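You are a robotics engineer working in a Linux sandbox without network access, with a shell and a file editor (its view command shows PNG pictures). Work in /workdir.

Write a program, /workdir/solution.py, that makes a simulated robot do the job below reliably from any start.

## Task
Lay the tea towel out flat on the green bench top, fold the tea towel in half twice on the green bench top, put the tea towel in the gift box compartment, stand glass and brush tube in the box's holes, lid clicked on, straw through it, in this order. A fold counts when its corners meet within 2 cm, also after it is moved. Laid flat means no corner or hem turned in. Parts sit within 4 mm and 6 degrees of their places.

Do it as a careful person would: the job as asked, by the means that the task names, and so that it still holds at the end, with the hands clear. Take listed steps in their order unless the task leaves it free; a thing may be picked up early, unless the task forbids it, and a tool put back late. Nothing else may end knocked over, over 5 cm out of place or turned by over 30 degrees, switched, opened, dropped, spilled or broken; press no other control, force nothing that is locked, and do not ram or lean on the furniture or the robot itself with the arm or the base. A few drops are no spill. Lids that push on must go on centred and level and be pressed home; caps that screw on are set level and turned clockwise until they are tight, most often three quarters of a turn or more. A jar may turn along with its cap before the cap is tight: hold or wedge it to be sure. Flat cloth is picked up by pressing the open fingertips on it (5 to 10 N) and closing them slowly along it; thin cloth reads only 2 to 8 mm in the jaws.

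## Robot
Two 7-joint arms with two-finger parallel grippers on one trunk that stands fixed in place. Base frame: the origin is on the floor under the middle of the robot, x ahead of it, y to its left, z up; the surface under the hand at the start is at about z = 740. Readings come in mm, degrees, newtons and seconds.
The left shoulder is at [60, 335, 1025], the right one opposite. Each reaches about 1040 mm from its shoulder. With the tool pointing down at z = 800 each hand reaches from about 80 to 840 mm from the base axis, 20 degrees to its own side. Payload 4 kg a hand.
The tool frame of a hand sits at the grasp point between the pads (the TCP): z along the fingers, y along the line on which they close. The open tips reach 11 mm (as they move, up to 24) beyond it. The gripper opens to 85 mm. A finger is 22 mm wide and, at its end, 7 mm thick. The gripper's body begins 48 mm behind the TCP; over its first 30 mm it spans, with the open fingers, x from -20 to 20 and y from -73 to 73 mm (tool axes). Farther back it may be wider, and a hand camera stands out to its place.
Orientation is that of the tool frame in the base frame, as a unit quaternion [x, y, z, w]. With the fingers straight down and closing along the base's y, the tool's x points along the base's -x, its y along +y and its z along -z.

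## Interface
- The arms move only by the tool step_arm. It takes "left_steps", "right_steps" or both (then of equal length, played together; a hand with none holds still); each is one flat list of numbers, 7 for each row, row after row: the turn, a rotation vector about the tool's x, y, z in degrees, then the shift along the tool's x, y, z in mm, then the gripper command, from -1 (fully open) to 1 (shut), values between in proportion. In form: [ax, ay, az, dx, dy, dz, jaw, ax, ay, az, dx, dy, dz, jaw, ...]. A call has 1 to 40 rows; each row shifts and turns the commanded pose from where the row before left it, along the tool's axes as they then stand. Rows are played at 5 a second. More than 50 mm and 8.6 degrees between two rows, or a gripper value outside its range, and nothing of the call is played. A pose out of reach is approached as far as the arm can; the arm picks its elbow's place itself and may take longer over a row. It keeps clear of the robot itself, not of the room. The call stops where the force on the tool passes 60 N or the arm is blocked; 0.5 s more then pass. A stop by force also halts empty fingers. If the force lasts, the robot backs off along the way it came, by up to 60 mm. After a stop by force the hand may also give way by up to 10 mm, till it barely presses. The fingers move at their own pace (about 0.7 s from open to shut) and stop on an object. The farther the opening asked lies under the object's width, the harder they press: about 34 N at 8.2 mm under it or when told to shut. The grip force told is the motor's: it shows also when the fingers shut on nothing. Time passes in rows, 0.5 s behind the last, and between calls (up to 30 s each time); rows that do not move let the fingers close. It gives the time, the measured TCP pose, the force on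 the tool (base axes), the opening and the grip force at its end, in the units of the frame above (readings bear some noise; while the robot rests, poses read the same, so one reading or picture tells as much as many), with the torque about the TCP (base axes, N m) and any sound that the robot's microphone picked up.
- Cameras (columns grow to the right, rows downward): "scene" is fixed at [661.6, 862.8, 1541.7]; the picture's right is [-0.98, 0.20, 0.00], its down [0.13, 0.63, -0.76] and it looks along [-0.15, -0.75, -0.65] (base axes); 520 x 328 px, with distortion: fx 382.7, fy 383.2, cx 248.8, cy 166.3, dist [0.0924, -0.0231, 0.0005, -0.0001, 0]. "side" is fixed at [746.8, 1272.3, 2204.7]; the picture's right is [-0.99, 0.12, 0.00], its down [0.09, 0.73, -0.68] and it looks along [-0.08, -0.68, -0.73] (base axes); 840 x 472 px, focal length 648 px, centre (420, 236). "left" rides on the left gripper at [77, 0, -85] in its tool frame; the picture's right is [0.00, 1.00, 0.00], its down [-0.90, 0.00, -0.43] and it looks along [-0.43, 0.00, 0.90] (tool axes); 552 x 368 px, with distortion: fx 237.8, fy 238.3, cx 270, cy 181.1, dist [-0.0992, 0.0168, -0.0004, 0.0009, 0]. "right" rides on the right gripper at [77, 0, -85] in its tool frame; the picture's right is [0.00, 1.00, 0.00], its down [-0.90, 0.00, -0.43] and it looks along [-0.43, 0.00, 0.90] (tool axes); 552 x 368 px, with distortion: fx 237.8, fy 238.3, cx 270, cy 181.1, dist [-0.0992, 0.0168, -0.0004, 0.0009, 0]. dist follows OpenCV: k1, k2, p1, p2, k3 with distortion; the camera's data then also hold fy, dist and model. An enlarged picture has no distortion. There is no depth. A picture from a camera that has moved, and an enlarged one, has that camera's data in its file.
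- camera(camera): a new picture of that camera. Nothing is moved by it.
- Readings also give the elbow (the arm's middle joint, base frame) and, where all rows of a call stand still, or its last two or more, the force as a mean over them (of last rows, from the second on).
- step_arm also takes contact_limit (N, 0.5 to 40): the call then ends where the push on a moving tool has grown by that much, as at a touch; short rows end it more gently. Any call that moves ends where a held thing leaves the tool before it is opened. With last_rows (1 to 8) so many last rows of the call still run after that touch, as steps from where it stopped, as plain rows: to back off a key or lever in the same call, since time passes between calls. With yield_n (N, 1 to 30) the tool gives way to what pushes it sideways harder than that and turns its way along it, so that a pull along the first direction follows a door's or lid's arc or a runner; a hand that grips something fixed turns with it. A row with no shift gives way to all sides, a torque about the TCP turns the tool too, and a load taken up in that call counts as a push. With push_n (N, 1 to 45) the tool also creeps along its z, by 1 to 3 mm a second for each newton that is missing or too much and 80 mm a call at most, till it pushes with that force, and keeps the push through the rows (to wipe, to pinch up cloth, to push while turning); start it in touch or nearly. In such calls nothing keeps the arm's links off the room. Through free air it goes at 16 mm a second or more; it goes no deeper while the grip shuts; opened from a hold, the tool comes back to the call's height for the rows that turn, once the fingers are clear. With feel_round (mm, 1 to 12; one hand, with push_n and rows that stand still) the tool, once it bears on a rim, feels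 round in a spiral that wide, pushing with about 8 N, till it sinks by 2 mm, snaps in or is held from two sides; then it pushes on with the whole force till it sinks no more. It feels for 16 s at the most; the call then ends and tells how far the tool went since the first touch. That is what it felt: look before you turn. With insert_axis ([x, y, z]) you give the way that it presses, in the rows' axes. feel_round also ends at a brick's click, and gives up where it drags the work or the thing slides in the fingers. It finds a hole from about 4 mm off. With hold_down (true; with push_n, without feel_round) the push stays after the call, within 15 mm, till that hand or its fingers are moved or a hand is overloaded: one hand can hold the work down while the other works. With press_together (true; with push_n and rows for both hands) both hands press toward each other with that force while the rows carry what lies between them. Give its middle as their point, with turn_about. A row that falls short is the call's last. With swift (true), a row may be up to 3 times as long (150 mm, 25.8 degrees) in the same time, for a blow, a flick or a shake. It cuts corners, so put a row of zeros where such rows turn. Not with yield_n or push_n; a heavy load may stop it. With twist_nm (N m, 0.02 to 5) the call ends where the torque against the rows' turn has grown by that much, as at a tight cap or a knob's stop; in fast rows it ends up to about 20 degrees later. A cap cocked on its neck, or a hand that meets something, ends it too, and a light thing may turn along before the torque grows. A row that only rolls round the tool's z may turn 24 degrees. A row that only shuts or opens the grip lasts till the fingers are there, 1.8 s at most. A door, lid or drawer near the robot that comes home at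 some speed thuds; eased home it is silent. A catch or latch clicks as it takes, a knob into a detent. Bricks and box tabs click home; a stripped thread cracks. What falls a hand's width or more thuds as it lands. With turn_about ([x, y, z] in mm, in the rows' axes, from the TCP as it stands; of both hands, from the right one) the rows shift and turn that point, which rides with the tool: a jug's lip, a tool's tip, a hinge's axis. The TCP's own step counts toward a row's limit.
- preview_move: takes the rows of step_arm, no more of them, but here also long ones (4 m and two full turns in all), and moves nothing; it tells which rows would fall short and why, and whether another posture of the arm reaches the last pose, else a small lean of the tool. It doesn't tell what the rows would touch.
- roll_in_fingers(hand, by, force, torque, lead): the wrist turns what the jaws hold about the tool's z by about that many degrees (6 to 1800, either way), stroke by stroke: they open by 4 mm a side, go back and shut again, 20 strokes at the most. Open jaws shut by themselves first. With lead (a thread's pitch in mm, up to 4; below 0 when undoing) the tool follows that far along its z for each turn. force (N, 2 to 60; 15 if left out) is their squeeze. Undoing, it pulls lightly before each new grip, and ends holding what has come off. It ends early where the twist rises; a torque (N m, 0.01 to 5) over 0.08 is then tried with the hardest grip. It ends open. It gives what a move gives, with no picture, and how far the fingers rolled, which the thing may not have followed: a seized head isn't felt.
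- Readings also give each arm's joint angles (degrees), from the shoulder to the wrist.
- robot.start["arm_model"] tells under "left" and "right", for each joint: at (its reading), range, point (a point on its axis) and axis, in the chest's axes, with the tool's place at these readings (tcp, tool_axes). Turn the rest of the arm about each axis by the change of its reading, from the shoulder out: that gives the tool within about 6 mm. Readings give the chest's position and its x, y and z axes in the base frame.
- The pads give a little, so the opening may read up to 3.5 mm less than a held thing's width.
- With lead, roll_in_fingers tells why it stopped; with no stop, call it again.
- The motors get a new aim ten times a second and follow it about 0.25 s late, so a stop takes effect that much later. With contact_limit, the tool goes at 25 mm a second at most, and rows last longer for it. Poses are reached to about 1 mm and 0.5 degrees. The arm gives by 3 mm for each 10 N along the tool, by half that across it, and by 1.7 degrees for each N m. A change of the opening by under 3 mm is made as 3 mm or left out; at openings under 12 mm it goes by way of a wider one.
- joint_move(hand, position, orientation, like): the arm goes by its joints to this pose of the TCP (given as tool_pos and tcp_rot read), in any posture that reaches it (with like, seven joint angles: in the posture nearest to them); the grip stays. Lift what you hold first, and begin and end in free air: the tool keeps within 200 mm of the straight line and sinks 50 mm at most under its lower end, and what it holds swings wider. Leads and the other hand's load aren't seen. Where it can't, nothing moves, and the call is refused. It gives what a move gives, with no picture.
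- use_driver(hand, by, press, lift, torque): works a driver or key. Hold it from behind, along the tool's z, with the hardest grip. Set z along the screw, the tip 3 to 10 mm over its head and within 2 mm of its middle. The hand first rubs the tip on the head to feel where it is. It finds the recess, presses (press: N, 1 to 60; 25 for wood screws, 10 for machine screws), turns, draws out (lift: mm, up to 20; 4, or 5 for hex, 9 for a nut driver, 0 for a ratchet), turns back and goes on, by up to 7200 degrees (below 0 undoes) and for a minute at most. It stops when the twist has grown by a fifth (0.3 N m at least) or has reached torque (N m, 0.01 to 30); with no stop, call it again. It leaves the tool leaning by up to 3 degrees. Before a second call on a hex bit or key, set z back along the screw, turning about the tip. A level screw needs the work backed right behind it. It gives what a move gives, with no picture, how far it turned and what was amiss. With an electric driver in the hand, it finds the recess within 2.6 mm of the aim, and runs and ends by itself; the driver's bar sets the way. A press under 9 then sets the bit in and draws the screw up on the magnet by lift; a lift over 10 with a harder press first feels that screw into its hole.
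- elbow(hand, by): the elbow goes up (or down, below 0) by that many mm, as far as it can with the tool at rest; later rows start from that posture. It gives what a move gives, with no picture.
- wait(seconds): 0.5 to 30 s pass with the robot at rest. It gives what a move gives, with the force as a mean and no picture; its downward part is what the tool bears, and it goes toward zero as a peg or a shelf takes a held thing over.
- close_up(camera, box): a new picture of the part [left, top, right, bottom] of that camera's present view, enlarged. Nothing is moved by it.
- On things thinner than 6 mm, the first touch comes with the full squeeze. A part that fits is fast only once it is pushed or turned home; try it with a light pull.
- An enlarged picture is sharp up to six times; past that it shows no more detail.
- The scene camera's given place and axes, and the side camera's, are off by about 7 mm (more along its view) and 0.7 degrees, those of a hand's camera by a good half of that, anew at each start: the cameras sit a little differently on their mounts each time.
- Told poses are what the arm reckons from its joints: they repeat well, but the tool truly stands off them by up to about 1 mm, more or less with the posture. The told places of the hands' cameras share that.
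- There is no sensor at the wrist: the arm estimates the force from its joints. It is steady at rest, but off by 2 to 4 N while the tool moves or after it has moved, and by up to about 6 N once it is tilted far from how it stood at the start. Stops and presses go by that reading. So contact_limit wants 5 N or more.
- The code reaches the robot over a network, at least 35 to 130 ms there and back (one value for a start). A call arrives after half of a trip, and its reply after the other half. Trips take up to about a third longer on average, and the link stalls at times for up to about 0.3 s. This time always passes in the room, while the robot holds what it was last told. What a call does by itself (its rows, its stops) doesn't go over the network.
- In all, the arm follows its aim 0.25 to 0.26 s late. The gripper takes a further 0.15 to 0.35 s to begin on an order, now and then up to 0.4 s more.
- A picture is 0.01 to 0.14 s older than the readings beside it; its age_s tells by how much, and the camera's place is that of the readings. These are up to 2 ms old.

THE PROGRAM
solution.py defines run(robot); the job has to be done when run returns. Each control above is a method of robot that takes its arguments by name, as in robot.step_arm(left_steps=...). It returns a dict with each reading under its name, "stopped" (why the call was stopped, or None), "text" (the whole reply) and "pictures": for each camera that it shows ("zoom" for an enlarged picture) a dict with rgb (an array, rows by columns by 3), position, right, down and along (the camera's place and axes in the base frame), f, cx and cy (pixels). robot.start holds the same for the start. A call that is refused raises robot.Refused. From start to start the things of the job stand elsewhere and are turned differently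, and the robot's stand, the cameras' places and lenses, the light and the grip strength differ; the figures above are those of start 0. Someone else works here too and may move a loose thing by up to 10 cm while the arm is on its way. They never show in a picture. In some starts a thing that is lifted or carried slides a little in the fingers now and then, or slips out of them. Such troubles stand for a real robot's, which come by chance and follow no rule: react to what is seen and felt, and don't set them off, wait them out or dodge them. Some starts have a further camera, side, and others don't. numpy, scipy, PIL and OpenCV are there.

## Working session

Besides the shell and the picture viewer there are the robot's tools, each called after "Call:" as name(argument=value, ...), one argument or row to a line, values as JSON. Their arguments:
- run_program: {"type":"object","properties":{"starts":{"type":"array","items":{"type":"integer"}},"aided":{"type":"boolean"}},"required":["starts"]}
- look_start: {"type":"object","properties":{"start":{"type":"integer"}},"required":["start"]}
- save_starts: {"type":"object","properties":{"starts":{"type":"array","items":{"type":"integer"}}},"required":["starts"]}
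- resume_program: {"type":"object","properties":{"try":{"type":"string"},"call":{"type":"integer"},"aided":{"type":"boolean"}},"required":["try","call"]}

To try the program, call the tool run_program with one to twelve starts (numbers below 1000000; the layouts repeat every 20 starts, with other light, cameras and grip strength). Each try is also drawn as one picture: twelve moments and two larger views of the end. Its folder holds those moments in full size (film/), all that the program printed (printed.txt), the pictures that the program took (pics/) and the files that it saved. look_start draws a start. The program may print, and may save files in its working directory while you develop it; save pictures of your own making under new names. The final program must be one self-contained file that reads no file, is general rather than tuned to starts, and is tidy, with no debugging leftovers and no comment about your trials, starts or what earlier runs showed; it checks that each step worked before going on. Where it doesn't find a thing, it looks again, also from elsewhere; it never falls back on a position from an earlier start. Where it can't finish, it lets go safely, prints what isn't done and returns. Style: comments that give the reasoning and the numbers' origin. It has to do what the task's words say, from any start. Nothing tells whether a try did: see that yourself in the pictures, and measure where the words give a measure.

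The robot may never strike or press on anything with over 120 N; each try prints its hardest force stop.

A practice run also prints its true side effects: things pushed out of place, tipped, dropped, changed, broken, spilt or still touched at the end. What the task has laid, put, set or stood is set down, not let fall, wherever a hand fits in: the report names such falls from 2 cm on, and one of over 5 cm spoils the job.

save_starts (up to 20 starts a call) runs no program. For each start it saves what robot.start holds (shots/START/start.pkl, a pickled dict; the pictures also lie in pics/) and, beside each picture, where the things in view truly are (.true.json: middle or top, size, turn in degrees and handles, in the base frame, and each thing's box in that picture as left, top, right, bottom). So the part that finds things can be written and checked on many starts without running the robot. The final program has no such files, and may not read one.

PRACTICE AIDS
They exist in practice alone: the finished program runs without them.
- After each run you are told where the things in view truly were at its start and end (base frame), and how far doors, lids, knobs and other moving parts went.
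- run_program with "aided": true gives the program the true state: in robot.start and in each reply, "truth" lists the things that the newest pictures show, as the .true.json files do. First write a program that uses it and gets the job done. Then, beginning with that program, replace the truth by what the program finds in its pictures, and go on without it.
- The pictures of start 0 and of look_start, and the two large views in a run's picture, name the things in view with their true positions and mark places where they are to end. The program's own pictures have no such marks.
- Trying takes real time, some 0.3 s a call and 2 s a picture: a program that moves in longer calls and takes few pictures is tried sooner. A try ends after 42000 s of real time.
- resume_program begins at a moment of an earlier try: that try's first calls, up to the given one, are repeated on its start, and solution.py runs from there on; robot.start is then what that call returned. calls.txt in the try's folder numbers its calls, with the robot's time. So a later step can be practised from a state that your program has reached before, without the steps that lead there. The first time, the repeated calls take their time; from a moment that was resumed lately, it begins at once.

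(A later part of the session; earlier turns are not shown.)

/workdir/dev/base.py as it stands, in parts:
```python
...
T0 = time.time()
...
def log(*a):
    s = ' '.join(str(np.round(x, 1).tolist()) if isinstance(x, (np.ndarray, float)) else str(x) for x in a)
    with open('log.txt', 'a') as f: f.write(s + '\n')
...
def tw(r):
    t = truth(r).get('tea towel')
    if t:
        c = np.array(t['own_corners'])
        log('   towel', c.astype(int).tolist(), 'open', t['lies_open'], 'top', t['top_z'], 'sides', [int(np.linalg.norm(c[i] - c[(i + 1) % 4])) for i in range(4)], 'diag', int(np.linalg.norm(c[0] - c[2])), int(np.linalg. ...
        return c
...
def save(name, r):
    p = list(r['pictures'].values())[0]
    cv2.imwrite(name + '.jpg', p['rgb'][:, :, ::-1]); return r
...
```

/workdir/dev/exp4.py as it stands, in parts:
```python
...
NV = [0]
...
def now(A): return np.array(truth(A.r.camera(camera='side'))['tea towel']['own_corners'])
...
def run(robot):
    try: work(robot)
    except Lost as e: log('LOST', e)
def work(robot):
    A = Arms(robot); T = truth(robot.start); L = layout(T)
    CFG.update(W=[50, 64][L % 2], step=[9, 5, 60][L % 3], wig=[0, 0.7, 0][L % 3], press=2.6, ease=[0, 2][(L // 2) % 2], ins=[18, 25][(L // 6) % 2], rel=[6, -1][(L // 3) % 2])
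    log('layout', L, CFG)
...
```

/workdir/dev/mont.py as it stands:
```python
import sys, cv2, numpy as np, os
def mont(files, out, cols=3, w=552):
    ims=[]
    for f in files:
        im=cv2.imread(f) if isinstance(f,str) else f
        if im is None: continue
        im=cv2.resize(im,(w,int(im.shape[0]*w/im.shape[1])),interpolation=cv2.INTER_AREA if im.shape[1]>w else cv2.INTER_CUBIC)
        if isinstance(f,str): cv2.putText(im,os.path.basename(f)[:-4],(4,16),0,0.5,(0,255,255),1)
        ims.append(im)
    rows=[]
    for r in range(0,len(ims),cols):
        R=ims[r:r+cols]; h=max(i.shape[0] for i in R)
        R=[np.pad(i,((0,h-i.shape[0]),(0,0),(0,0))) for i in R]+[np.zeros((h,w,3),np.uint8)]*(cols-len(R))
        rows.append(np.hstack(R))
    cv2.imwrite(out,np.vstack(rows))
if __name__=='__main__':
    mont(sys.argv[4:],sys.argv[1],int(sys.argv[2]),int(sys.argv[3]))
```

Call:
run_program(
  starts=[0,1,2,3,4,5,6,7,8,9,10,11],
  aided=true,
)

```text
start 0: the program crashed; ended at 5 s after 2 calls; force stops 0; side effects: none; picture: runs/006_start0/film.png
truly, at the start (base frame, mm): tea towel middle [381.0, 438.0, 765.0], its own corners [[478.0, 547.0, 762.0], [465.0, 467.0, 747.0], [316.0, 411.0, 777.0], [357.0, 493.0, 779.0]], 17% lying open; green bench top top [630.0, 230.0, 740.0], turned 90.0 degrees; gift box compartment top [529.0, -76.0, 744.0], turned -94.0 degrees; gift box middle [531.0, -40.0, 760.0], turned -94.0 degrees; gift glass middle [297.0, -28.0, 801.0], turned 91.0 degrees; short steel straw middle [298.0, -98.0, 822.0], turned 91.0 degrees; green brush tube middle [299.0, -154.0, 801.0], turned 91.0 degrees; dark gift lid middle [295.0, 54.0, 753.0], turned 91.0 degrees; narrow parts tray middle [297.0, -46.0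, 754.0], turned -89.0 degrees
truly, at the end (base frame, mm): tea towel middle [381.0, 438.0, 765.0], its own corners [[478.0, 547.0, 762.0], [465.0, 467.0, 747.0], [316.0, 411.0, 777.0], [357.0, 493.0, 779.0]], 17% lying open; green bench top top [630.0, 230.0, 740.0], turned 90.0 degrees; gift box compartment top [529.0, -76.0, 744.0], turned -94.0 degrees; gift box middle [531.0, -40.0, 760.0], turned -94.0 degrees; gift glass middle [297.0, -28.0, 801.0], turned 91.0 degrees; short steel straw middle [298.0, -98.0, 822.0], turned 91.0 degrees; green brush tube middle [299.0, -154.0, 801.0], turned 91.0 degrees; dark gift lid middle [295.0, 54.0, 753.0], turned 91.0 degrees; narrow parts tray middle [297.0, -46.0, 754.0], turned -89.0 degrees
Traceback (most recent call last):
  File "solution.py", line 180, in run
    try: work(robot)
         ~~~~^^^^^^^
  File "solution.py", line 189, in work
    c = top(A, m, 1100, 'heap', right=aim('right', [400, -20, 1050], -90, w=85))
  File "solution.py", line 174, in top
    log(tag, 't', r['time_s'], 'real %.0f' % (time.time() - T0))
                  ~^^^^^^^^^^
KeyError: 'time_s'

start 1: the program crashed; ended at 5 s after 2 calls; force stops 0; side effects: none; picture: runs/006_start1/film.png
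truly, at the start (base frame, mm): tea towel middle [424.0, 399.0, 760.0], its own corners [[540.0, 507.0, 751.0], [529.0, 403.0, 754.0], [305.0, 335.0, 741.0], [460.0, 445.0, 791.0]], 23% lying open; green bench top top [630.0, 230.0, 740.0], turned 90.0 degrees; gift box compartment top [624.0, -17.0, 744.0], turned 0.0 degrees; gift box middle [588.0, -17.0, 760.0], turned 0.0 degrees; gift glass middle [314.0, -31.0, 801.0], turned 89.0 degrees; short steel straw middle [313.0, -101.0, 822.0], turned 89.0 degrees; green brush tube middle [312.0, -157.0, 801.0], turned 89.0 degrees; dark gift lid middle [314.0, 51.0, 753.0], turned 89.0 degrees; narrow parts tray middle [313.0, -49.0, 754.0], turned -91.0 degrees
truly, at the end (base frame, mm): tea towel middle [424.0, 399.0, 760.0], its own corners [[540.0, 507.0, 751.0], [529.0, 403.0, 754.0], [305.0, 335.0, 741.0], [460.0, 445.0, 791.0]], 23% lying open; green bench top top [630.0, 230.0, 740.0], turned 90.0 degrees; gift box compartment top [624.0, -17.0, 744.0], turned 0.0 degrees; gift box middle [588.0, -17.0, 760.0], turned 0.0 degrees; gift glass middle [314.0, -31.0, 801.0], turned 89.0 degrees; short steel straw middle [313.0, -101.0, 822.0], turned 89.0 degrees; green brush tube middle [312.0, -157.0, 801.0], turned 89.0 degrees; dark gift lid middle [314.0, 51.0, 753.0], turned 89.0 degrees; narrow parts tray middle [313.0, -49.0, 754.0], turned -91.0 degrees
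Traceback (most recent call last):
  File "solution.py", line 180, in run
    try: work(robot)
         ~~~~^^^^^^^
  File "solution.py", line 189, in work
    c = top(A, m, 1100, 'heap', right=aim('right', [400, -20, 1050], -90, w=85))
  File "solution.py", line 174, in top
    log(tag, 't', r['time_s'], 'real %.0f' % (time.time() - T0))
                  ~^^^^^^^^^^
KeyError: 'time_s'

start 2: the program crashed; ended at 5 s after 2 calls; force stops 0; side effects: none; picture: runs/006_start2/film.png
truly, at the start (base frame, mm): tea towel middle [440.0, 440.0, 765.0], its own corners [[537.0, 543.0, 748.0], [520.0, 448.0, 742.0], [348.0, 357.0, 741.0], [416.0, 488.0, 788.0]], 19% lying open; green bench top top [630.0, 280.0, 740.0], turned 90.0 degrees; gift box compartment top [649.0, 102.0, 744.0], turned 43.0 degrees; gift box middle [623.0, 77.0, 760.0], turned 43.0 degrees; gift glass middle [305.0, 35.0, 801.0], turned 87.0 degrees; short steel straw middle [301.0, -35.0, 822.0], turned 87.0 degrees; green brush tube middle [299.0, -91.0, 801.0], turned 87.0 degrees; dark gift lid middle [309.0, 117.0, 753.0], turned 87.0 degrees; narrow parts tray middle [304.0, 17.0, 754.0], turned -93.0 degrees
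truly, at the end (base frame, mm): tea towel middle [440.0, 440.0, 765.0], its own corners [[537.0, 543.0, 748.0], [520.0, 448.0, 742.0], [348.0, 357.0, 741.0], [416.0, 488.0, 788.0]], 19% lying open; green bench top top [630.0, 280.0, 740.0], turned 90.0 degrees; gift box compartment top [649.0, 102.0, 744.0], turned 43.0 degrees; gift box middle [623.0, 77.0, 760.0], turned 43.0 degrees; gift glass middle [305.0, 35.0, 801.0], turned 87.0 degrees; short steel straw middle [301.0, -35.0, 822.0], turned 87.0 degrees; green brush tube middle [299.0, -91.0, 801.0], turned 87.0 degrees; dark gift lid middle [309.0, 117.0, 753.0], turned 87.0 degrees; narrow parts tray middle [304.0, 17.0, 754.0], turned -93.0 degrees
Traceback (most recent call last):
  File "solution.py", line 180, in run
    try: work(robot)
         ~~~~^^^^^^^
  File "solution.py", line 189, in work
    c = top(A, m, 1100, 'heap', right=aim('right', [400, -20, 1050], -90, w=85))
  File "solution.py", line 174, in top
    log(tag, 't', r['time_s'], 'real %.0f' % (time.time() - T0))
                  ~^^^^^^^^^^
KeyError: 'time_s'

start 3: the program crashed; ended at 5 s after 2 calls; force stops 0; side effects: none; picture: runs/006_start3/film.png
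truly, at the start (base frame, mm): tea towel middle [375.0, 412.0, 762.0], its own corners [[497.0, 489.0, 753.0], [481.0, 415.0, 741.0], [270.0, 330.0, 741.0], [430.0, 448.0, 788.0]], 24% lying open; green bench top top [630.0, 230.0, 740.0], turned 90.0 degrees; gift box compartment top [601.0, 103.0, 744.0], turned 103.0 degrees; gift box middle [609.0, 68.0, 760.0], turned 103.0 degrees; gift glass middle [291.0, -44.0, 801.0], turned 90.0 degrees; short steel straw middle [291.0, -114.0, 822.0], turned 90.0 degrees; green brush tube middle [291.0, -170.0, 801.0], turned 90.0 degrees; dark gift lid middle [291.0, 38.0, 753.0], turned 90.0 degrees; narrow parts tray middle [291.0, -62.0, 754.0], turned -90.0 degrees
truly, at the end (base frame, mm): tea towel middle [375.0, 412.0, 762.0], its own corners [[497.0, 489.0, 753.0], [481.0, 415.0, 741.0], [270.0, 330.0, 741.0], [430.0, 448.0, 788.0]], 24% lying open; green bench top top [630.0, 230.0, 740.0], turned 90.0 degrees; gift box compartment top [601.0, 103.0, 744.0], turned 103.0 degrees; gift box middle [609.0, 68.0, 760.0], turned 103.0 degrees; gift glass middle [291.0, -44.0, 801.0], turned 90.0 degrees; short steel straw middle [291.0, -114.0, 822.0], turned 90.0 degrees; green brush tube middle [291.0, -170.0, 801.0], turned 90.0 degrees; dark gift lid middle [291.0, 38.0, 753.0], turned 90.0 degrees; narrow parts tray middle [291.0, -62.0, 754.0], turned -90.0 degrees
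Traceback (most recent call last):
  File "solution.py", line 180, in run
    try: work(robot)
         ~~~~^^^^^^^
  File "solution.py", line 189, in work
    c = top(A, m, 1100, 'heap', right=aim('right', [400, -20, 1050], -90, w=85))
  File "solution.py", line 174, in top
    log(tag, 't', r['time_s'], 'real %.0f' % (time.time() - T0))
                  ~^^^^^^^^^^
KeyError: 'time_s'

start 4: the program crashed; ended at 5 s after 2 calls; force stops 0; side effects: none; picture: runs/006_start4/film.png
truly, at the start (base frame, mm): tea towel middle [502.0, 482.0, 760.0], its own corners [[609.0, 583.0, 765.0], [577.0, 494.0, 743.0], [408.0, 396.0, 741.0], [581.0, 525.0, 775.0]], 22% lying open; green bench top top [680.0, 280.0, 740.0], turned 90.0 degrees; gift box compartment top [653.0, -5.0, 744.0], turned -71.0 degrees; gift box middle [641.0, 29.0, 760.0], turned -71.0 degrees; gift glass middle [366.0, -46.0, 801.0], turned 89.0 degrees; short steel straw middle [365.0, -117.0, 822.0], turned 89.0 degrees; green brush tube middle [364.0, -172.0, 801.0], turned 89.0 degrees; dark gift lid middle [368.0, 35.0, 753.0], turned 89.0 degrees; narrow parts tray middle [366.0, -64.0, 754.0], turned -91.0 degrees
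truly, at the end (base frame, mm): tea towel middle [502.0, 482.0, 760.0], its own corners [[609.0, 583.0, 765.0], [577.0, 494.0, 743.0], [408.0, 396.0, 741.0], [581.0, 525.0, 775.0]], 22% lying open; green bench top top [680.0, 280.0, 740.0], turned 90.0 degrees; gift box compartment top [653.0, -5.0, 744.0], turned -71.0 degrees; gift box middle [641.0, 29.0, 760.0], turned -71.0 degrees; gift glass middle [366.0, -46.0, 801.0], turned 89.0 degrees; short steel straw middle [365.0, -117.0, 822.0], turned 89.0 degrees; green brush tube middle [364.0, -172.0, 801.0], turned 89.0 degrees; dark gift lid middle [368.0, 35.0, 753.0], turned 89.0 degrees; narrow parts tray middle [366.0, -64.0, 754.0], turned -91.0 degrees
Traceback (most recent call last):
  File "solution.py", line 180, in run
    try: work(robot)
         ~~~~^^^^^^^
  File "solution.py", line 189, in work
    c = top(A, m, 1100, 'heap', right=aim('right', [400, -20, 1050], -90, w=85))
  File "solution.py", line 174, in top
    log(tag, 't', r['time_s'], 'real %.0f' % (time.time() - T0))
                  ~^^^^^^^^^^
KeyError: 'time_s'

start 5: the program crashed; ended at 5 s after 2 calls; force stops 0; side effects: none; picture: runs/006_start5/film.png
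truly, at the start (base frame, mm): tea towel middle [401.0, 485.0, 760.0], its own corners [[481.0, 603.0, 755.0], [504.0, 536.0, 747.0], [357.0, 334.0, 741.0], [393.0, 563.0, 741.0]], 23% lying open; green bench top top [630.0, 280.0, 740.0], turned 90.0 degrees; gift box compartment top [575.0, -30.0, 744.0], turned -92.0 degrees; gift box middle [576.0, 6.0, 760.0], turned -92.0 degrees; gift glass middle [306.0, -34.0, 801.0], turned 86.0 degrees; short steel straw middle [301.0, -104.0, 822.0], turned 86.0 degrees; green brush tube middle [297.0, -160.0, 801.0], turned 86.0 degrees; dark gift lid middle [312.0, 47.0, 753.0], turned 86.0 degrees; narrow parts tray middle [305.0, -52.0, 754.0], turned -94.0 degrees
truly, at the end (base frame, mm): tea towel middle [401.0, 485.0, 760.0], its own corners [[481.0, 603.0, 755.0], [504.0, 536.0, 747.0], [357.0, 334.0, 741.0], [393.0, 563.0, 741.0]], 23% lying open; green bench top top [630.0, 280.0, 740.0], turned 90.0 degrees; gift box compartment top [575.0, -30.0, 744.0], turned -92.0 degrees; gift box middle [576.0, 6.0, 760.0], turned -92.0 degrees; gift glass middle [306.0, -34.0, 801.0], turned 86.0 degrees; short steel straw middle [301.0, -104.0, 822.0], turned 86.0 degrees; green brush tube middle [297.0, -160.0, 801.0], turned 86.0 degrees; dark gift lid middle [312.0, 47.0, 753.0], turned 86.0 degrees; narrow parts tray middle [305.0, -52.0, 754.0], turned -94.0 degrees
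Traceback (most recent call last):
  File "solution.py", line 180, in run
    try: work(robot)
         ~~~~^^^^^^^
  File "solution.py", line 189, in work
    c = top(A, m, 1100, 'heap', right=aim('right', [400, -20, 1050], -90, w=85))
  File "solution.py", line 174, in top
    log(tag, 't', r['time_s'], 'real %.0f' % (time.time() - T0))
                  ~^^^^^^^^^^
KeyError: 'time_s'

start 6: the program crashed; ended at 5 s after 2 calls; force stops 0; side effects: none; picture: runs/006_start6/film.png
truly, at the start (base frame, mm): tea towel middle [412.0, 457.0, 762.0], its own corners [[502.0, 554.0, 743.0], [498.0, 468.0, 741.0], [312.0, 367.0, 741.0], [459.0, 485.0, 771.0]], 22% lying open; green bench top top [630.0, 280.0, 740.0], turned 90.0 degrees; gift box compartment top [581.0, 8.0, 744.0], turned -64.0 degrees; gift box middle [565.0, 40.0, 760.0], turned -64.0 degrees; gift glass middle [302.0, -25.0, 801.0], turned 91.0 degrees; short steel straw middle [303.0, -95.0, 822.0], turned 91.0 degrees; green brush tube middle [303.0, -151.0, 801.0], turned 91.0 degrees; dark gift lid middle [301.0, 57.0, 753.0], turned 91.0 degrees; narrow parts tray middle [302.0, -43.0, 754.0], turned -89.0 degrees
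truly, at the end (base frame, mm): tea towel middle [412.0, 457.0, 762.0], its own corners [[502.0, 554.0, 743.0], [498.0, 468.0, 741.0], [312.0, 367.0, 741.0], [459.0, 485.0, 771.0]], 22% lying open; green bench top top [630.0, 280.0, 740.0], turned 90.0 degrees; gift box compartment top [581.0, 8.0, 744.0], turned -64.0 degrees; gift box middle [565.0, 40.0, 760.0], turned -64.0 degrees; gift glass middle [302.0, -25.0, 801.0], turned 91.0 degrees; short steel straw middle [303.0, -95.0, 822.0], turned 91.0 degrees; green brush tube middle [303.0, -151.0, 801.0], turned 91.0 degrees; dark gift lid middle [301.0, 57.0, 753.0], turned 91.0 degrees; narrow parts tray middle [302.0, -43.0, 754.0], turned -89.0 degrees
Traceback (most recent call last):
  File "solution.py", line 180, in run
    try: work(robot)
         ~~~~^^^^^^^
  File "solution.py", line 189, in work
    c = top(A, m, 1100, 'heap', right=aim('right', [400, -20, 1050], -90, w=85))
  File "solution.py", line 174, in top
    log(tag, 't', r['time_s'], 'real %.0f' % (time.time() - T0))
                  ~^^^^^^^^^^
KeyError: 'time_s'

start 7: the program crashed; ended at 6 s after 2 calls; force stops 0; side effects: none; picture: runs/006_start7/film.png
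truly, at the start (base frame, mm): tea towel middle [439.0, 398.0, 762.0], its own corners [[551.0, 497.0, 757.0], [521.0, 408.0, 741.0], [362.0, 295.0, 741.0], [399.0, 457.0, 781.0]], 20% lying open; green bench top top [630.0, 230.0, 740.0], turned 90.0 degrees; gift box compartment top [587.0, -70.0, 744.0], turned -82.0 degrees; gift box middle [582.0, -35.0, 760.0], turned -82.0 degrees; gift glass middle [300.0, -34.0, 801.0], turned 89.0 degrees; short steel straw middle [299.0, -104.0, 822.0], turned 89.0 degrees; green brush tube middle [297.0, -160.0, 801.0], turned 89.0 degrees; dark gift lid middle [302.0, 48.0, 753.0], turned 89.0 degrees; narrow parts tray middle [300.0, -52.0, 754.0], turned -91.0 degrees
truly, at the end (base frame, mm): tea towel middle [439.0, 398.0, 762.0], its own corners [[551.0, 497.0, 757.0], [521.0, 408.0, 741.0], [362.0, 295.0, 741.0], [399.0, 457.0, 781.0]], 20% lying open; green bench top top [630.0, 230.0, 740.0], turned 90.0 degrees; gift box compartment top [587.0, -70.0, 744.0], turned -82.0 degrees; gift box middle [582.0, -35.0, 760.0], turned -82.0 degrees; gift glass middle [300.0, -34.0, 801.0], turned 89.0 degrees; short steel straw middle [299.0, -104.0, 822.0], turned 89.0 degrees; green brush tube middle [297.0, -160.0, 801.0], turned 89.0 degrees; dark gift lid middle [302.0, 48.0, 753.0], turned 89.0 degrees; narrow parts tray middle [300.0, -52.0, 754.0], turned -91.0 degrees
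Traceback (most recent call last):
  File "solution.py", line 180, in run
    try: work(robot)
         ~~~~^^^^^^^
  File "solution.py", line 189, in work
    c = top(A, m, 1100, 'heap', right=aim('right', [400, -20, 1050], -90, w=85))
  File "solution.py", line 174, in top
    log(tag, 't', r['time_s'], 'real %.0f' % (time.time() - T0))
                  ~^^^^^^^^^^
KeyError: 'time_s'

start 8: the program crashed; ended at 5 s after 2 calls; force stops 0; side effects: none; picture: runs/006_start8/film.png
truly, at the start (base frame, mm): tea towel middle [455.0, 444.0, 768.0], its own corners [[553.0, 548.0, 760.0], [540.0, 455.0, 747.0], [389.0, 351.0, 741.0], [433.0, 521.0, 775.0]], 18% lying open; green bench top top [630.0, 230.0, 740.0], turned 90.0 degrees; gift box compartment top [709.0, 21.0, 744.0], turned 11.0 degrees; gift box middle [674.0, 14.0, 760.0], turned 11.0 degrees; gift glass middle [317.0, -59.0, 801.0], turned 91.0 degrees; short steel straw middle [318.0, -129.0, 822.0], turned 91.0 degrees; green brush tube middle [319.0, -185.0, 801.0], turned 91.0 degrees; dark gift lid middle [315.0, 23.0, 753.0], turned 91.0 degrees; narrow parts tray middle [317.0, -77.0, 754.0], turned -89.0 degrees
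truly, at the end (base frame, mm): tea towel middle [455.0, 444.0, 768.0], its own corners [[553.0, 548.0, 760.0], [540.0, 455.0, 747.0], [389.0, 351.0, 741.0], [433.0, 521.0, 775.0]], 18% lying open; green bench top top [630.0, 230.0, 740.0], turned 90.0 degrees; gift box compartment top [709.0, 21.0, 744.0], turned 11.0 degrees; gift box middle [674.0, 14.0, 760.0], turned 11.0 degrees; gift glass middle [317.0, -59.0, 801.0], turned 91.0 degrees; short steel straw middle [318.0, -129.0, 822.0], turned 91.0 degrees; green brush tube middle [319.0, -185.0, 801.0], turned 91.0 degrees; dark gift lid middle [315.0, 23.0, 753.0], turned 91.0 degrees; narrow parts tray middle [317.0, -77.0, 754.0], turned -89.0 degrees
Traceback (most recent call last):
  File "solution.py", line 180, in run
    try: work(robot)
         ~~~~^^^^^^^
  File "solution.py", line 189, in work
    c = top(A, m, 1100, 'heap', right=aim('right', [400, -20, 1050], -90, w=85))
  File "solution.py", line 174, in top
    log(tag, 't', r['time_s'], 'real %.0f' % (time.time() - T0))
                  ~^^^^^^^^^^
KeyError: 'time_s'

start 9: the program crashed; ended at 5 s after 2 calls; force stops 0; side effects: none; picture: runs/006_start9/film.png
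truly, at the start (base frame, mm): tea towel middle [489.0, 417.0, 761.0], its own corners [[629.0, 481.0, 751.0], [611.0, 406.0, 741.0], [372.0, 345.0, 741.0], [468.0, 497.0, 754.0]], 23% lying open; green bench top top [630.0, 230.0, 740.0], turned 90.0 degrees; gift box compartment top [547.0, 77.0, 744.0], turned 93.0 degrees; gift box middle [549.0, 41.0, 760.0], turned 93.0 degrees; gift glass middle [324.0, -96.0, 801.0], turned 90.0 degrees; short steel straw middle [325.0, -166.0, 822.0], turned 90.0 degrees; green brush tube middle [325.0, -222.0, 801.0], turned 90.0 degrees; dark gift lid middle [324.0, -14.0, 753.0], turned 90.0 degrees; narrow parts tray middle [324.0, -114.0, 754.0], turned -90.0 degrees
truly, at the end (base frame, mm): tea towel middle [489.0, 417.0, 761.0], its own corners [[629.0, 481.0, 751.0], [611.0, 406.0, 741.0], [372.0, 345.0, 741.0], [468.0, 497.0, 754.0]], 23% lying open; green bench top top [630.0, 230.0, 740.0], turned 90.0 degrees; gift box compartment top [547.0, 77.0, 744.0], turned 93.0 degrees; gift box middle [549.0, 41.0, 760.0], turned 93.0 degrees; gift glass middle [324.0, -96.0, 801.0], turned 90.0 degrees; short steel straw middle [325.0, -166.0, 822.0], turned 90.0 degrees; green brush tube middle [325.0, -222.0, 801.0], turned 90.0 degrees; dark gift lid middle [324.0, -14.0, 753.0], turned 90.0 degrees; narrow parts tray middle [324.0, -114.0, 754.0], turned -90.0 degrees
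Traceback (most recent call last):
  File "solution.py", line 180, in run
    try: work(robot)
         ~~~~^^^^^^^
  File "solution.py", line 189, in work
    c = top(A, m, 1100, 'heap', right=aim('right', [400, -20, 1050], -90, w=85))
  File "solution.py", line 174, in top
    log(tag, 't', r['time_s'], 'real %.0f' % (time.time() - T0))
                  ~^^^^^^^^^^
KeyError: 'time_s'

start 10: the program crashed; ended at 5 s after 2 calls; force stops 0; side effects: none; picture: runs/006_start10/film.png
truly, at the start (base frame, mm): tea towel middle [373.0, 376.0, 764.0], its own corners [[433.0, 502.0, 755.0], [477.0, 387.0, 741.0], [287.0, 290.0, 741.0], [412.0, 370.0, 763.0]], 21% lying open; green bench top top [630.0, 230.0, 740.0], turned 90.0 degrees; gift box compartment top [537.0, -181.0, 744.0], turned -94.0 degrees; gift box middle [539.0, -145.0, 760.0], turned -94.0 degrees; gift glass middle [303.0, -33.0, 801.0], turned 92.0 degrees; short steel straw middle [305.0, -103.0, 822.0], turned 92.0 degrees; green brush tube middle [307.0, -158.0, 801.0], turned 92.0 degrees; dark gift lid middle [300.0, 49.0, 753.0], turned 92.0 degrees; narrow parts tray middle [303.0, -51.0, 754.0], turned -88.0 degrees
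truly, at the end (base frame, mm): tea towel middle [373.0, 376.0, 764.0], its own corners [[433.0, 502.0, 755.0], [477.0, 387.0, 741.0], [287.0, 290.0, 741.0], [412.0, 370.0, 763.0]], 21% lying open; green bench top top [630.0, 230.0, 740.0], turned 90.0 degrees; gift box compartment top [537.0, -181.0, 744.0], turned -94.0 degrees; gift box middle [539.0, -145.0, 760.0], turned -94.0 degrees; gift glass middle [303.0, -33.0, 801.0], turned 92.0 degrees; short steel straw middle [305.0, -103.0, 822.0], turned 92.0 degrees; green brush tube middle [307.0, -158.0, 801.0], turned 92.0 degrees; dark gift lid middle [300.0, 49.0, 753.0], turned 92.0 degrees; narrow parts tray middle [303.0, -51.0, 754.0], turned -88.0 degrees
Traceback (most recent call last):
  File "solution.py", line 180, in run
    try: work(robot)
         ~~~~^^^^^^^
  File "solution.py", line 189, in work
    c = top(A, m, 1100, 'heap', right=aim('right', [400, -20, 1050], -90, w=85))
  File "solution.py", line 174, in top
    log(tag, 't', r['time_s'], 'real %.0f' % (time.time() - T0))
                  ~^^^^^^^^^^
KeyError: 'time_s'

start 11: the program crashed; ended at 5 s after 2 calls; force stops 0; side effects: none; picture: runs/006_start11/film.png
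truly, at the start (base frame, mm): tea towel middle [402.0, 439.0, 764.0], its own corners [[496.0, 541.0, 749.0], [497.0, 487.0, 749.0], [367.0, 382.0, 820.0], [454.0, 518.0, 778.0]], 20% lying open; green bench top top [630.0, 230.0, 740.0], turned 90.0 degrees; gift box compartment top [594.0, 78.0, 744.0], turned 114.0 degrees; gift box middle [609.0, 45.0, 760.0], turned 114.0 degrees; gift glass middle [300.0, -78.0, 801.0], turned 92.0 degrees; short steel straw middle [302.0, -148.0, 822.0], turned 92.0 degrees; green brush tube middle [305.0, -204.0, 801.0], turned 92.0 degrees; dark gift lid middle [297.0, 4.0, 753.0], turned 92.0 degrees; narrow parts tray middle [300.0, -96.0, 754.0], turned -88.0 degrees
truly, at the end (base frame, mm): tea towel middle [402.0, 439.0, 764.0], its own corners [[496.0, 541.0, 749.0], [497.0, 487.0, 749.0], [367.0, 382.0, 820.0], [454.0, 518.0, 778.0]], 20% lying open; green bench top top [630.0, 230.0, 740.0], turned 90.0 degrees; gift box compartment top [594.0, 78.0, 744.0], turned 114.0 degrees; gift box middle [609.0, 45.0, 760.0], turned 114.0 degrees; gift glass middle [300.0, -78.0, 801.0], turned 92.0 degrees; short steel straw middle [302.0, -148.0, 822.0], turned 92.0 degrees; green brush tube middle [305.0, -204.0, 801.0], turned 92.0 degrees; dark gift lid middle [297.0, 4.0, 753.0], turned 92.0 degrees; narrow parts tray middle [300.0, -96.0, 754.0], turned -88.0 degrees
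Traceback (most recent call last):
  File "solution.py", line 180, in run
    try: work(robot)
         ~~~~^^^^^^^
  File "solution.py", line 189, in work
    c = top(A, m, 1100, 'heap', right=aim('right', [400, -20, 1050], -90, w=85))
  File "solution.py", line 174, in top
    log(tag, 't', r['time_s'], 'real %.0f' % (time.time() - T0))
                  ~^^^^^^^^^^
KeyError: 'time_s'
```

```bash
cd /workdir; B=$(ls -d runs/* | tail -1 | cut -c1-8); for i in 0 1 2 3 4 5 6 7 8 9 10 11; do head -1 ${B}_start$i/log.txt | tr -d "',{}:"; grep -E 'PINCH|LOST|FOLD|AGAIN|SHORT' ${B}_start$i/log.txt | awk '/PINCH/{printf "%s.%s %s F%d/%d w%s>%s/%d %ss | ", $2, substr($3,1,1), $4, $10,$11,$13,$16,$17,$19; next}{printf "%s | ", substr($0,1,48)}'; echo; done
```

```text
layout 0 W 50 step 9 wig 0 press 2.6 ease 0 ins 18 rel 6

layout 1 W 64 step 5 wig 0.7 press 2.6 ease 0 ins 18 rel 6

layout 2 W 50 step 60 wig 0 press 2.6 ease 2 ins 18 rel 6

layout 3 W 64 step 9 wig 0 press 2.6 ease 2 ins 18 rel -1

layout 4 W 50 step 5 wig 0.7 press 2.6 ease 0 ins 18 rel -1

layout 5 W 64 step 60 wig 0 press 2.6 ease 0 ins 18 rel -1

layout 6 W 50 step 9 wig 0 press 2.6 ease 2 ins 25 rel 6

layout 7 W 64 step 5 wig 0.7 press 2.6 ease 2 ins 25 rel 6

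layout 8 W 50 step 60 wig 0 press 2.6 ease 0 ins 25 rel 6

layout 9 W 64 step 9 wig 0 press 2.6 ease 0 ins 25 rel -1

layout 10 W 50 step 5 wig 0.7 press 2.6 ease 2 ins 25 rel -1

layout 11 W 64 step 60 wig 0 press 2.6 ease 2 ins 25 rel -1
```

```bash
cd /workdir; python3 - <<'E'
s=open('dev/exp4.py').read()
s=s.replace("log(tag, 't', r['time_s'], 'real %.0f' % (time.time() - T0))\n    return tw(save(f's{NV[0]:02d}_{tag}', r))","log(tag, 't', A.last['time_s'], 'real %.0f' % (time.time() - T0))\n    c = tw(save(f's{NV[0]:02d}_{tag}', r))\n    return c if c is not None else now(A)")
s=s.replace("    except Lost as e: log('LOST', e)\n","    except Lost as e: log('LOST', e)\n    except Exception:\n        import traceback; log('LOST crash', traceback.format_exc())\n")
open('dev/exp4.py','w').write(s)
E
cat dev/base.py dev/exp4.py > solution.py; python3 -m py_compile solution.py
```

```text
(no output)
```

Call:
run_program(
  starts=[0,1,2,3,4,5,6,7,8,9,10,11],
  aided=true,
)

```text
start 0: the program ran to its end; ended at 176 s after 73 calls; force stops 0; side effects: none; picture: runs/007_start0/film.png
truly, at the start (base frame, mm): tea towel middle [381.0, 438.0, 765.0], its own corners [[478.0, 547.0, 762.0], [465.0, 467.0, 747.0], [316.0, 411.0, 777.0], [357.0, 493.0, 779.0]], 17% lying open; green bench top top [630.0, 230.0, 740.0], turned 90.0 degrees; gift box compartment top [529.0, -76.0, 744.0], turned -94.0 degrees; gift box middle [531.0, -40.0, 760.0], turned -94.0 degrees; gift glass middle [297.0, -28.0, 801.0], turned 91.0 degrees; short steel straw middle [298.0, -98.0, 822.0], turned 91.0 degrees; green brush tube middle [299.0, -154.0, 801.0], turned 91.0 degrees; dark gift lid middle [295.0, 54.0, 753.0], turned 91.0 degrees; narrow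 parts tray middle [297.0, -46.0, 754.0], turned -89.0 degrees
truly, at the end (base frame, mm): tea towel middle [476.0, 511.0, 748.0], its own corners [[497.0, 381.0, 741.0], [517.0, 398.0, 755.0], [600.0, 468.0, 747.0], [460.0, 383.0, 757.0]], 30% lying open; green bench top top [630.0, 230.0, 740.0], turned 90.0 degrees; gift box compartment top [529.0, -76.0, 744.0], turned -94.0 degrees; gift box middle [531.0, -40.0, 760.0], turned -94.0 degrees; gift glass middle [297.0, -28.0, 801.0], turned 91.0 degrees; short steel straw middle [298.0, -98.0, 822.0], turned 91.0 degrees; green brush tube middle [299.0, -154.0, 801.0], turned 91.0 degrees; dark gift lid middle [295.0, 54.0, 753.0], turned 91.0 degrees; narrow parts tray middle [297.0, -46.0, 754.0], turned -89.0 degrees

start 1: the program ran to its end; ended at 186 s after 73 calls; force stops 0; side effects: none; picture: runs/007_start1/film.png
truly, at the start (base frame, mm): tea towel middle [424.0, 399.0, 760.0], its own corners [[540.0, 507.0, 751.0], [529.0, 403.0, 754.0], [305.0, 335.0, 741.0], [460.0, 445.0, 791.0]], 23% lying open; green bench top top [630.0, 230.0, 740.0], turned 90.0 degrees; gift box compartment top [624.0, -17.0, 744.0], turned 0.0 degrees; gift box middle [588.0, -17.0, 760.0], turned 0.0 degrees; gift glass middle [314.0, -31.0, 801.0], turned 89.0 degrees; short steel straw middle [313.0, -101.0, 822.0], turned 89.0 degrees; green brush tube middle [312.0, -157.0, 801.0], turned 89.0 degrees; dark gift lid middle [314.0, 51.0, 753.0], turned 89.0 degrees; narrow parts tray middle [313.0, -49.0, 754.0], turned -91.0 degrees
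truly, at the end (base frame, mm): tea towel middle [465.0, 508.0, 752.0], its own corners [[486.0, 365.0, 741.0], [465.0, 464.0, 741.0], [513.0, 437.0, 741.0], [518.0, 395.0, 741.0]], 29% lying open; green bench top top [630.0, 230.0, 740.0], turned 90.0 degrees; gift box compartment top [624.0, -17.0, 744.0], turned 0.0 degrees; gift box middle [588.0, -17.0, 760.0], turned 0.0 degrees; gift glass middle [314.0, -31.0, 801.0], turned 89.0 degrees; short steel straw middle [313.0, -101.0, 822.0], turned 89.0 degrees; green brush tube middle [312.0, -157.0, 801.0], turned 89.0 degrees; dark gift lid middle [314.0, 51.0, 753.0], turned 89.0 degrees; narrow parts tray middle [313.0, -49.0, 754.0], turned -91.0 degrees

start 2: the program ran to its end; ended at 150 s after 77 calls; force stops 0; side effects: none; picture: runs/007_start2/film.png
truly, at the start (base frame, mm): tea towel middle [440.0, 440.0, 765.0], its own corners [[537.0, 543.0, 748.0], [520.0, 448.0, 742.0], [348.0, 357.0, 741.0], [416.0, 488.0, 788.0]], 19% lying open; green bench top top [630.0, 280.0, 740.0], turned 90.0 degrees; gift box compartment top [649.0, 102.0, 744.0], turned 43.0 degrees; gift box middle [623.0, 77.0, 760.0], turned 43.0 degrees; gift glass middle [305.0, 35.0, 801.0], turned 87.0 degrees; short steel straw middle [301.0, -35.0, 822.0], turned 87.0 degrees; green brush tube middle [299.0, -91.0, 801.0], turned 87.0 degrees; dark gift lid middle [309.0, 117.0, 753.0], turned 87.0 degrees; narrow parts tray middle [304.0, 17.0, 754.0], turned -93.0 degrees
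truly, at the end (base frame, mm): tea towel middle [473.0, 537.0, 751.0], its own corners [[437.0, 382.0, 750.0], [501.0, 418.0, 741.0], [530.0, 477.0, 751.0], [453.0, 502.0, 786.0]], 29% lying open; green bench top top [630.0, 280.0, 740.0], turned 90.0 degrees; gift box compartment top [649.0, 102.0, 744.0], turned 43.0 degrees; gift box middle [623.0, 77.0, 760.0], turned 43.0 degrees; gift glass middle [305.0, 35.0, 801.0], turned 87.0 degrees; short steel straw middle [301.0, -35.0, 822.0], turned 87.0 degrees; green brush tube middle [299.0, -91.0, 801.0], turned 87.0 degrees; dark gift lid middle [309.0, 117.0, 753.0], turned 87.0 degrees; narrow parts tray middle [304.0, 17.0, 754.0], turned -93.0 degrees

start 3: the program ran to its end; ended at 169 s after 78 calls; force stops 0; side effects: none; picture: runs/007_start3/film.png
truly, at the start (base frame, mm): tea towel middle [375.0, 412.0, 762.0], its own corners [[497.0, 489.0, 753.0], [481.0, 415.0, 741.0], [270.0, 330.0, 741.0], [430.0, 448.0, 788.0]], 24% lying open; green bench top top [630.0, 230.0, 740.0], turned 90.0 degrees; gift box compartment top [601.0, 103.0, 744.0], turned 103.0 degrees; gift box middle [609.0, 68.0, 760.0], turned 103.0 degrees; gift glass middle [291.0, -44.0, 801.0], turned 90.0 degrees; short steel straw middle [291.0, -114.0, 822.0], turned 90.0 degrees; green brush tube middle [291.0, -170.0, 801.0], turned 90.0 degrees; dark gift lid middle [291.0, 38.0, 753.0], turned 90.0 degrees; narrow parts tray middle [291.0, -62.0, 754.0], turned -90.0 degrees
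truly, at the end (base frame, mm): tea towel middle [470.0, 547.0, 755.0], its own corners [[483.0, 427.0, 741.0], [530.0, 418.0, 741.0], [413.0, 430.0, 741.0], [508.0, 494.0, 753.0]], 25% lying open; green bench top top [630.0, 230.0, 740.0], turned 90.0 degrees; gift box compartment top [601.0, 103.0, 744.0], turned 103.0 degrees; gift box middle [609.0, 68.0, 760.0], turned 103.0 degrees; gift glass middle [291.0, -44.0, 801.0], turned 90.0 degrees; short steel straw middle [291.0, -114.0, 822.0], turned 90.0 degrees; green brush tube middle [291.0, -170.0, 801.0], turned 90.0 degrees; dark gift lid middle [291.0, 38.0, 753.0], turned 90.0 degrees; narrow parts tray middle [291.0, -62.0, 754.0], turned -90.0 degrees

start 4: the program ran to its end; ended at 144 s after 58 calls; force stops 0; side effects: gift towel is still touched; picture: runs/007_start4/film.png
truly, at the start (base frame, mm): tea towel middle [502.0, 482.0, 760.0], its own corners [[609.0, 583.0, 765.0], [577.0, 494.0, 743.0], [408.0, 396.0, 741.0], [581.0, 525.0, 775.0]], 22% lying open; green bench top top [680.0, 280.0, 740.0], turned 90.0 degrees; gift box compartment top [653.0, -5.0, 744.0], turned -71.0 degrees; gift box middle [641.0, 29.0, 760.0], turned -71.0 degrees; gift glass middle [366.0, -46.0, 801.0], turned 89.0 degrees; short steel straw middle [365.0, -117.0, 822.0], turned 89.0 degrees; green brush tube middle [364.0, -172.0, 801.0], turned 89.0 degrees; dark gift lid middle [368.0, 35.0, 753.0], turned 89.0 degrees; narrow parts tray middle [366.0, -64.0, 754.0], turned -91.0 degrees
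truly, at the end (base frame, mm): tea towel middle [415.0, 468.0, 749.0], its own corners [[373.0, 665.0, 743.0], [489.0, 517.0, 743.0], [592.0, 312.0, 743.0], [314.0, 272.0, 741.0]], 61% lying open; green bench top top [680.0, 280.0, 740.0], turned 90.0 degrees; gift box compartment top [653.0, -5.0, 744.0], turned -71.0 degrees; gift box middle [641.0, 29.0, 760.0], turned -71.0 degrees; gift glass middle [366.0, -46.0, 801.0], turned 89.0 degrees; short steel straw middle [365.0, -117.0, 822.0], turned 89.0 degrees; green brush tube middle [364.0, -172.0, 801.0], turned 89.0 degrees; dark gift lid middle [368.0, 35.0, 753.0], turned 89.0 degrees; narrow parts tray middle [366.0, -64.0, 754.0], turned -91.0 degrees

start 5: the program ran to its end; ended at 160 s after 77 calls; force stops 0; side effects: none; picture: runs/007_start5/film.png
truly, at the start (base frame, mm): tea towel middle [401.0, 485.0, 760.0], its own corners [[481.0, 603.0, 755.0], [504.0, 536.0, 747.0], [357.0, 334.0, 741.0], [393.0, 563.0, 741.0]], 23% lying open; green bench top top [630.0, 280.0, 740.0], turned 90.0 degrees; gift box compartment top [575.0, -30.0, 744.0], turned -92.0 degrees; gift box middle [576.0, 6.0, 760.0], turned -92.0 degrees; gift glass middle [306.0, -34.0, 801.0], turned 86.0 degrees; short steel straw middle [301.0, -104.0, 822.0], turned 86.0 degrees; green brush tube middle [297.0, -160.0, 801.0], turned 86.0 degrees; dark gift lid middle [312.0, 47.0, 753.0], turned 86.0 degrees; narrow parts tray middle [305.0, -52.0, 754.0], turned -94.0 degrees
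truly, at the end (base frame, mm): tea towel middle [480.0, 509.0, 751.0], its own corners [[553.0, 430.0, 741.0], [516.0, 426.0, 741.0], [553.0, 392.0, 741.0], [473.0, 382.0, 759.0]], 26% lying open; green bench top top [630.0, 280.0, 740.0], turned 90.0 degrees; gift box compartment top [575.0, -30.0, 744.0], turned -92.0 degrees; gift box middle [576.0, 6.0, 760.0], turned -92.0 degrees; gift glass middle [306.0, -34.0, 801.0], turned 86.0 degrees; short steel straw middle [301.0, -104.0, 822.0], turned 86.0 degrees; green brush tube middle [297.0, -160.0, 801.0], turned 86.0 degrees; dark gift lid middle [312.0, 47.0, 753.0], turned 86.0 degrees; narrow parts tray middle [305.0, -52.0, 754.0], turned -94.0 degrees

start 6: the program ran to its end; ended at 166 s after 83 calls; force stops 0; side effects: none; picture: runs/007_start6/film.png
truly, at the start (base frame, mm): tea towel middle [412.0, 457.0, 762.0], its own corners [[502.0, 554.0, 743.0], [498.0, 468.0, 741.0], [312.0, 367.0, 741.0], [459.0, 485.0, 771.0]], 22% lying open; green bench top top [630.0, 280.0, 740.0], turned 90.0 degrees; gift box compartment top [581.0, 8.0, 744.0], turned -64.0 degrees; gift box middle [565.0, 40.0, 760.0], turned -64.0 degrees; gift glass middle [302.0, -25.0, 801.0], turned 91.0 degrees; short steel straw middle [303.0, -95.0, 822.0], turned 91.0 degrees; green brush tube middle [303.0, -151.0, 801.0], turned 91.0 degrees; dark gift lid middle [301.0, 57.0, 753.0], turned 91.0 degrees; narrow parts tray middle [302.0, -43.0, 754.0], turned -89.0 degrees
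truly, at the end (base frame, mm): tea towel middle [461.0, 428.0, 750.0], its own corners [[474.0, 353.0, 756.0], [534.0, 400.0, 741.0], [547.0, 300.0, 741.0], [400.0, 279.0, 741.0]], 34% lying open; green bench top top [630.0, 280.0, 740.0], turned 90.0 degrees; gift box compartment top [581.0, 8.0, 744.0], turned -64.0 degrees; gift box middle [565.0, 40.0, 760.0], turned -64.0 degrees; gift glass middle [302.0, -25.0, 801.0], turned 91.0 degrees; short steel straw middle [303.0, -95.0, 822.0], turned 91.0 degrees; green brush tube middle [303.0, -151.0, 801.0], turned 91.0 degrees; dark gift lid middle [301.0, 57.0, 753.0], turned 91.0 degrees; narrow parts tray middle [302.0, -43.0, 754.0], turned -89.0 degrees

start 7: the program ran to its end; ended at 166 s after 81 calls; force stops 0; side effects: none; picture: runs/007_start7/film.png
truly, at the start (base frame, mm): tea towel middle [439.0, 398.0, 762.0], its own corners [[551.0, 497.0, 757.0], [521.0, 408.0, 741.0], [362.0, 295.0, 741.0], [399.0, 457.0, 781.0]], 20% lying open; green bench top top [630.0, 230.0, 740.0], turned 90.0 degrees; gift box compartment top [587.0, -70.0, 744.0], turned -82.0 degrees; gift box middle [582.0, -35.0, 760.0], turned -82.0 degrees; gift glass middle [300.0, -34.0, 801.0], turned 89.0 degrees; short steel straw middle [299.0, -104.0, 822.0], turned 89.0 degrees; green brush tube middle [297.0, -160.0, 801.0], turned 89.0 degrees; dark gift lid middle [302.0, 48.0, 753.0], turned 89.0 degrees; narrow parts tray middle [300.0, -52.0, 754.0], turned -91.0 degrees
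truly, at the end (base frame, mm): tea towel middle [476.0, 464.0, 754.0], its own corners [[483.0, 492.0, 741.0], [466.0, 515.0, 741.0], [537.0, 323.0, 741.0], [406.0, 312.0, 754.0]], 33% lying open; green bench top top [630.0, 230.0, 740.0], turned 90.0 degrees; gift box compartment top [587.0, -70.0, 744.0], turned -82.0 degrees; gift box middle [582.0, -35.0, 760.0], turned -82.0 degrees; gift glass middle [300.0, -34.0, 801.0], turned 89.0 degrees; short steel straw middle [299.0, -104.0, 822.0], turned 89.0 degrees; green brush tube middle [297.0, -160.0, 801.0], turned 89.0 degrees; dark gift lid middle [302.0, 48.0, 753.0], turned 89.0 degrees; narrow parts tray middle [300.0, -52.0, 754.0], turned -91.0 degrees

start 8: the program ran to its end; ended at 175 s after 78 calls; force stops 0; side effects: none; picture: runs/007_start8/film.png
truly, at the start (base frame, mm): tea towel middle [455.0, 444.0, 768.0], its own corners [[553.0, 548.0, 760.0], [540.0, 455.0, 747.0], [389.0, 351.0, 741.0], [433.0, 521.0, 775.0]], 18% lying open; green bench top top [630.0, 230.0, 740.0], turned 90.0 degrees; gift box compartment top [709.0, 21.0, 744.0], turned 11.0 degrees; gift box middle [674.0, 14.0, 760.0], turned 11.0 degrees; gift glass middle [317.0, -59.0, 801.0], turned 91.0 degrees; short steel straw middle [318.0, -129.0, 822.0], turned 91.0 degrees; green brush tube middle [319.0, -185.0, 801.0], turned 91.0 degrees; dark gift lid middle [315.0, 23.0, 753.0], turned 91.0 degrees; narrow parts tray middle [317.0, -77.0, 754.0], turned -89.0 degrees
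truly, at the end (base frame, mm): tea towel middle [492.0, 503.0, 746.0], its own corners [[548.0, 392.0, 742.0], [553.0, 398.0, 741.0], [613.0, 452.0, 748.0], [529.0, 383.0, 757.0]], 29% lying open; green bench top top [630.0, 230.0, 740.0], turned 90.0 degrees; gift box compartment top [709.0, 21.0, 744.0], turned 11.0 degrees; gift box middle [674.0, 14.0, 760.0], turned 11.0 degrees; gift glass middle [317.0, -59.0, 801.0], turned 91.0 degrees; short steel straw middle [318.0, -129.0, 822.0], turned 91.0 degrees; green brush tube middle [319.0, -185.0, 801.0], turned 91.0 degrees; dark gift lid middle [315.0, 23.0, 753.0], turned 91.0 degrees; narrow parts tray middle [317.0, -77.0, 754.0], turned -89.0 degrees

start 9: the program ran to its end; ended at 181 s after 73 calls; force stops 0; side effects: none; picture: runs/007_start9/film.png
truly, at the start (base frame, mm): tea towel middle [489.0, 417.0, 761.0], its own corners [[629.0, 481.0, 751.0], [611.0, 406.0, 741.0], [372.0, 345.0, 741.0], [468.0, 497.0, 754.0]], 23% lying open; green bench top top [630.0, 230.0, 740.0], turned 90.0 degrees; gift box compartment top [547.0, 77.0, 744.0], turned 93.0 degrees; gift box middle [549.0, 41.0, 760.0], turned 93.0 degrees; gift glass middle [324.0, -96.0, 801.0], turned 90.0 degrees; short steel straw middle [325.0, -166.0, 822.0], turned 90.0 degrees; green brush tube middle [325.0, -222.0, 801.0], turned 90.0 degrees; dark gift lid middle [324.0, -14.0, 753.0], turned 90.0 degrees; narrow parts tray middle [324.0, -114.0, 754.0], turned -90.0 degrees
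truly, at the end (base frame, mm): tea towel middle [478.0, 527.0, 751.0], its own corners [[499.0, 434.0, 743.0], [476.0, 392.0, 745.0], [553.0, 427.0, 743.0], [538.0, 435.0, 741.0]], 25% lying open; green bench top top [630.0, 230.0, 740.0], turned 90.0 degrees; gift box compartment top [547.0, 77.0, 744.0], turned 93.0 degrees; gift box middle [549.0, 41.0, 760.0], turned 93.0 degrees; gift glass middle [324.0, -96.0, 801.0], turned 90.0 degrees; short steel straw middle [325.0, -166.0, 822.0], turned 90.0 degrees; green brush tube middle [325.0, -222.0, 801.0], turned 90.0 degrees; dark gift lid middle [324.0, -14.0, 753.0], turned 90.0 degrees; narrow parts tray middle [324.0, -114.0, 754.0], turned -90.0 degrees

start 10: the program ran to its end; ended at 118 s after 58 calls; force stops 0; side effects: gift towel is still touched; picture: runs/007_start10/film.png
truly, at the start (base frame, mm): tea towel middle [373.0, 376.0, 764.0], its own corners [[433.0, 502.0, 755.0], [477.0, 387.0, 741.0], [287.0, 290.0, 741.0], [412.0, 370.0, 763.0]], 21% lying open; green bench top top [630.0, 230.0, 740.0], turned 90.0 degrees; gift box compartment top [537.0, -181.0, 744.0], turned -94.0 degrees; gift box middle [539.0, -145.0, 760.0], turned -94.0 degrees; gift glass middle [303.0, -33.0, 801.0], turned 92.0 degrees; short steel straw middle [305.0, -103.0, 822.0], turned 92.0 degrees; green brush tube middle [307.0, -158.0, 801.0], turned 92.0 degrees; dark gift lid middle [300.0, 49.0, 753.0], turned 92.0 degrees; narrow parts tray middle [303.0, -51.0, 754.0], turned -88.0 degrees
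truly, at the end (base frame, mm): tea towel middle [354.0, 448.0, 746.0], its own corners [[256.0, 600.0, 741.0], [399.0, 612.0, 743.0], [532.0, 263.0, 745.0], [255.0, 223.0, 741.0]], 81% lying open; green bench top top [630.0, 230.0, 740.0], turned 90.0 degrees; gift box compartment top [537.0, -181.0, 744.0], turned -94.0 degrees; gift box middle [539.0, -145.0, 760.0], turned -94.0 degrees; gift glass middle [303.0, -33.0, 801.0], turned 92.0 degrees; short steel straw middle [305.0, -103.0, 822.0], turned 92.0 degrees; green brush tube middle [307.0, -158.0, 801.0], turned 92.0 degrees; dark gift lid middle [300.0, 49.0, 753.0], turned 92.0 degrees; narrow parts tray middle [303.0, -51.0, 754.0], turned -88.0 degrees

start 11: the program ran to its end; ended at 156 s after 81 calls; force stops 0; side effects: none; picture: runs/007_start11/film.png
truly, at the start (base frame, mm): tea towel middle [402.0, 439.0, 764.0], its own corners [[496.0, 541.0, 749.0], [497.0, 487.0, 749.0], [367.0, 382.0, 820.0], [454.0, 518.0, 778.0]], 20% lying open; green bench top top [630.0, 230.0, 740.0], turned 90.0 degrees; gift box compartment top [594.0, 78.0, 744.0], turned 114.0 degrees; gift box middle [609.0, 45.0, 760.0], turned 114.0 degrees; gift glass middle [300.0, -78.0, 801.0], turned 92.0 degrees; short steel straw middle [302.0, -148.0, 822.0], turned 92.0 degrees; green brush tube middle [305.0, -204.0, 801.0], turned 92.0 degrees; dark gift lid middle [297.0, 4.0, 753.0], turned 92.0 degrees; narrow parts tray middle [300.0, -96.0, 754.0], turned -88.0 degrees
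truly, at the end (base frame, mm): tea towel middle [440.0, 512.0, 758.0], its own corners [[426.0, 445.0, 764.0], [459.0, 409.0, 741.0], [451.0, 431.0, 758.0], [422.0, 504.0, 749.0]], 24% lying open; green bench top top [630.0, 230.0, 740.0], turned 90.0 degrees; gift box compartment top [594.0, 78.0, 744.0], turned 114.0 degrees; gift box middle [609.0, 45.0, 760.0], turned 114.0 degrees; gift glass middle [300.0, -78.0, 801.0], turned 92.0 degrees; short steel straw middle [302.0, -148.0, 822.0], turned 92.0 degrees; green brush tube middle [305.0, -204.0, 801.0], turned 92.0 degrees; dark gift lid middle [297.0, 4.0, 753.0], turned 92.0 degrees; narrow parts tray middle [300.0, -96.0, 754.0], turned -88.0 degrees
```

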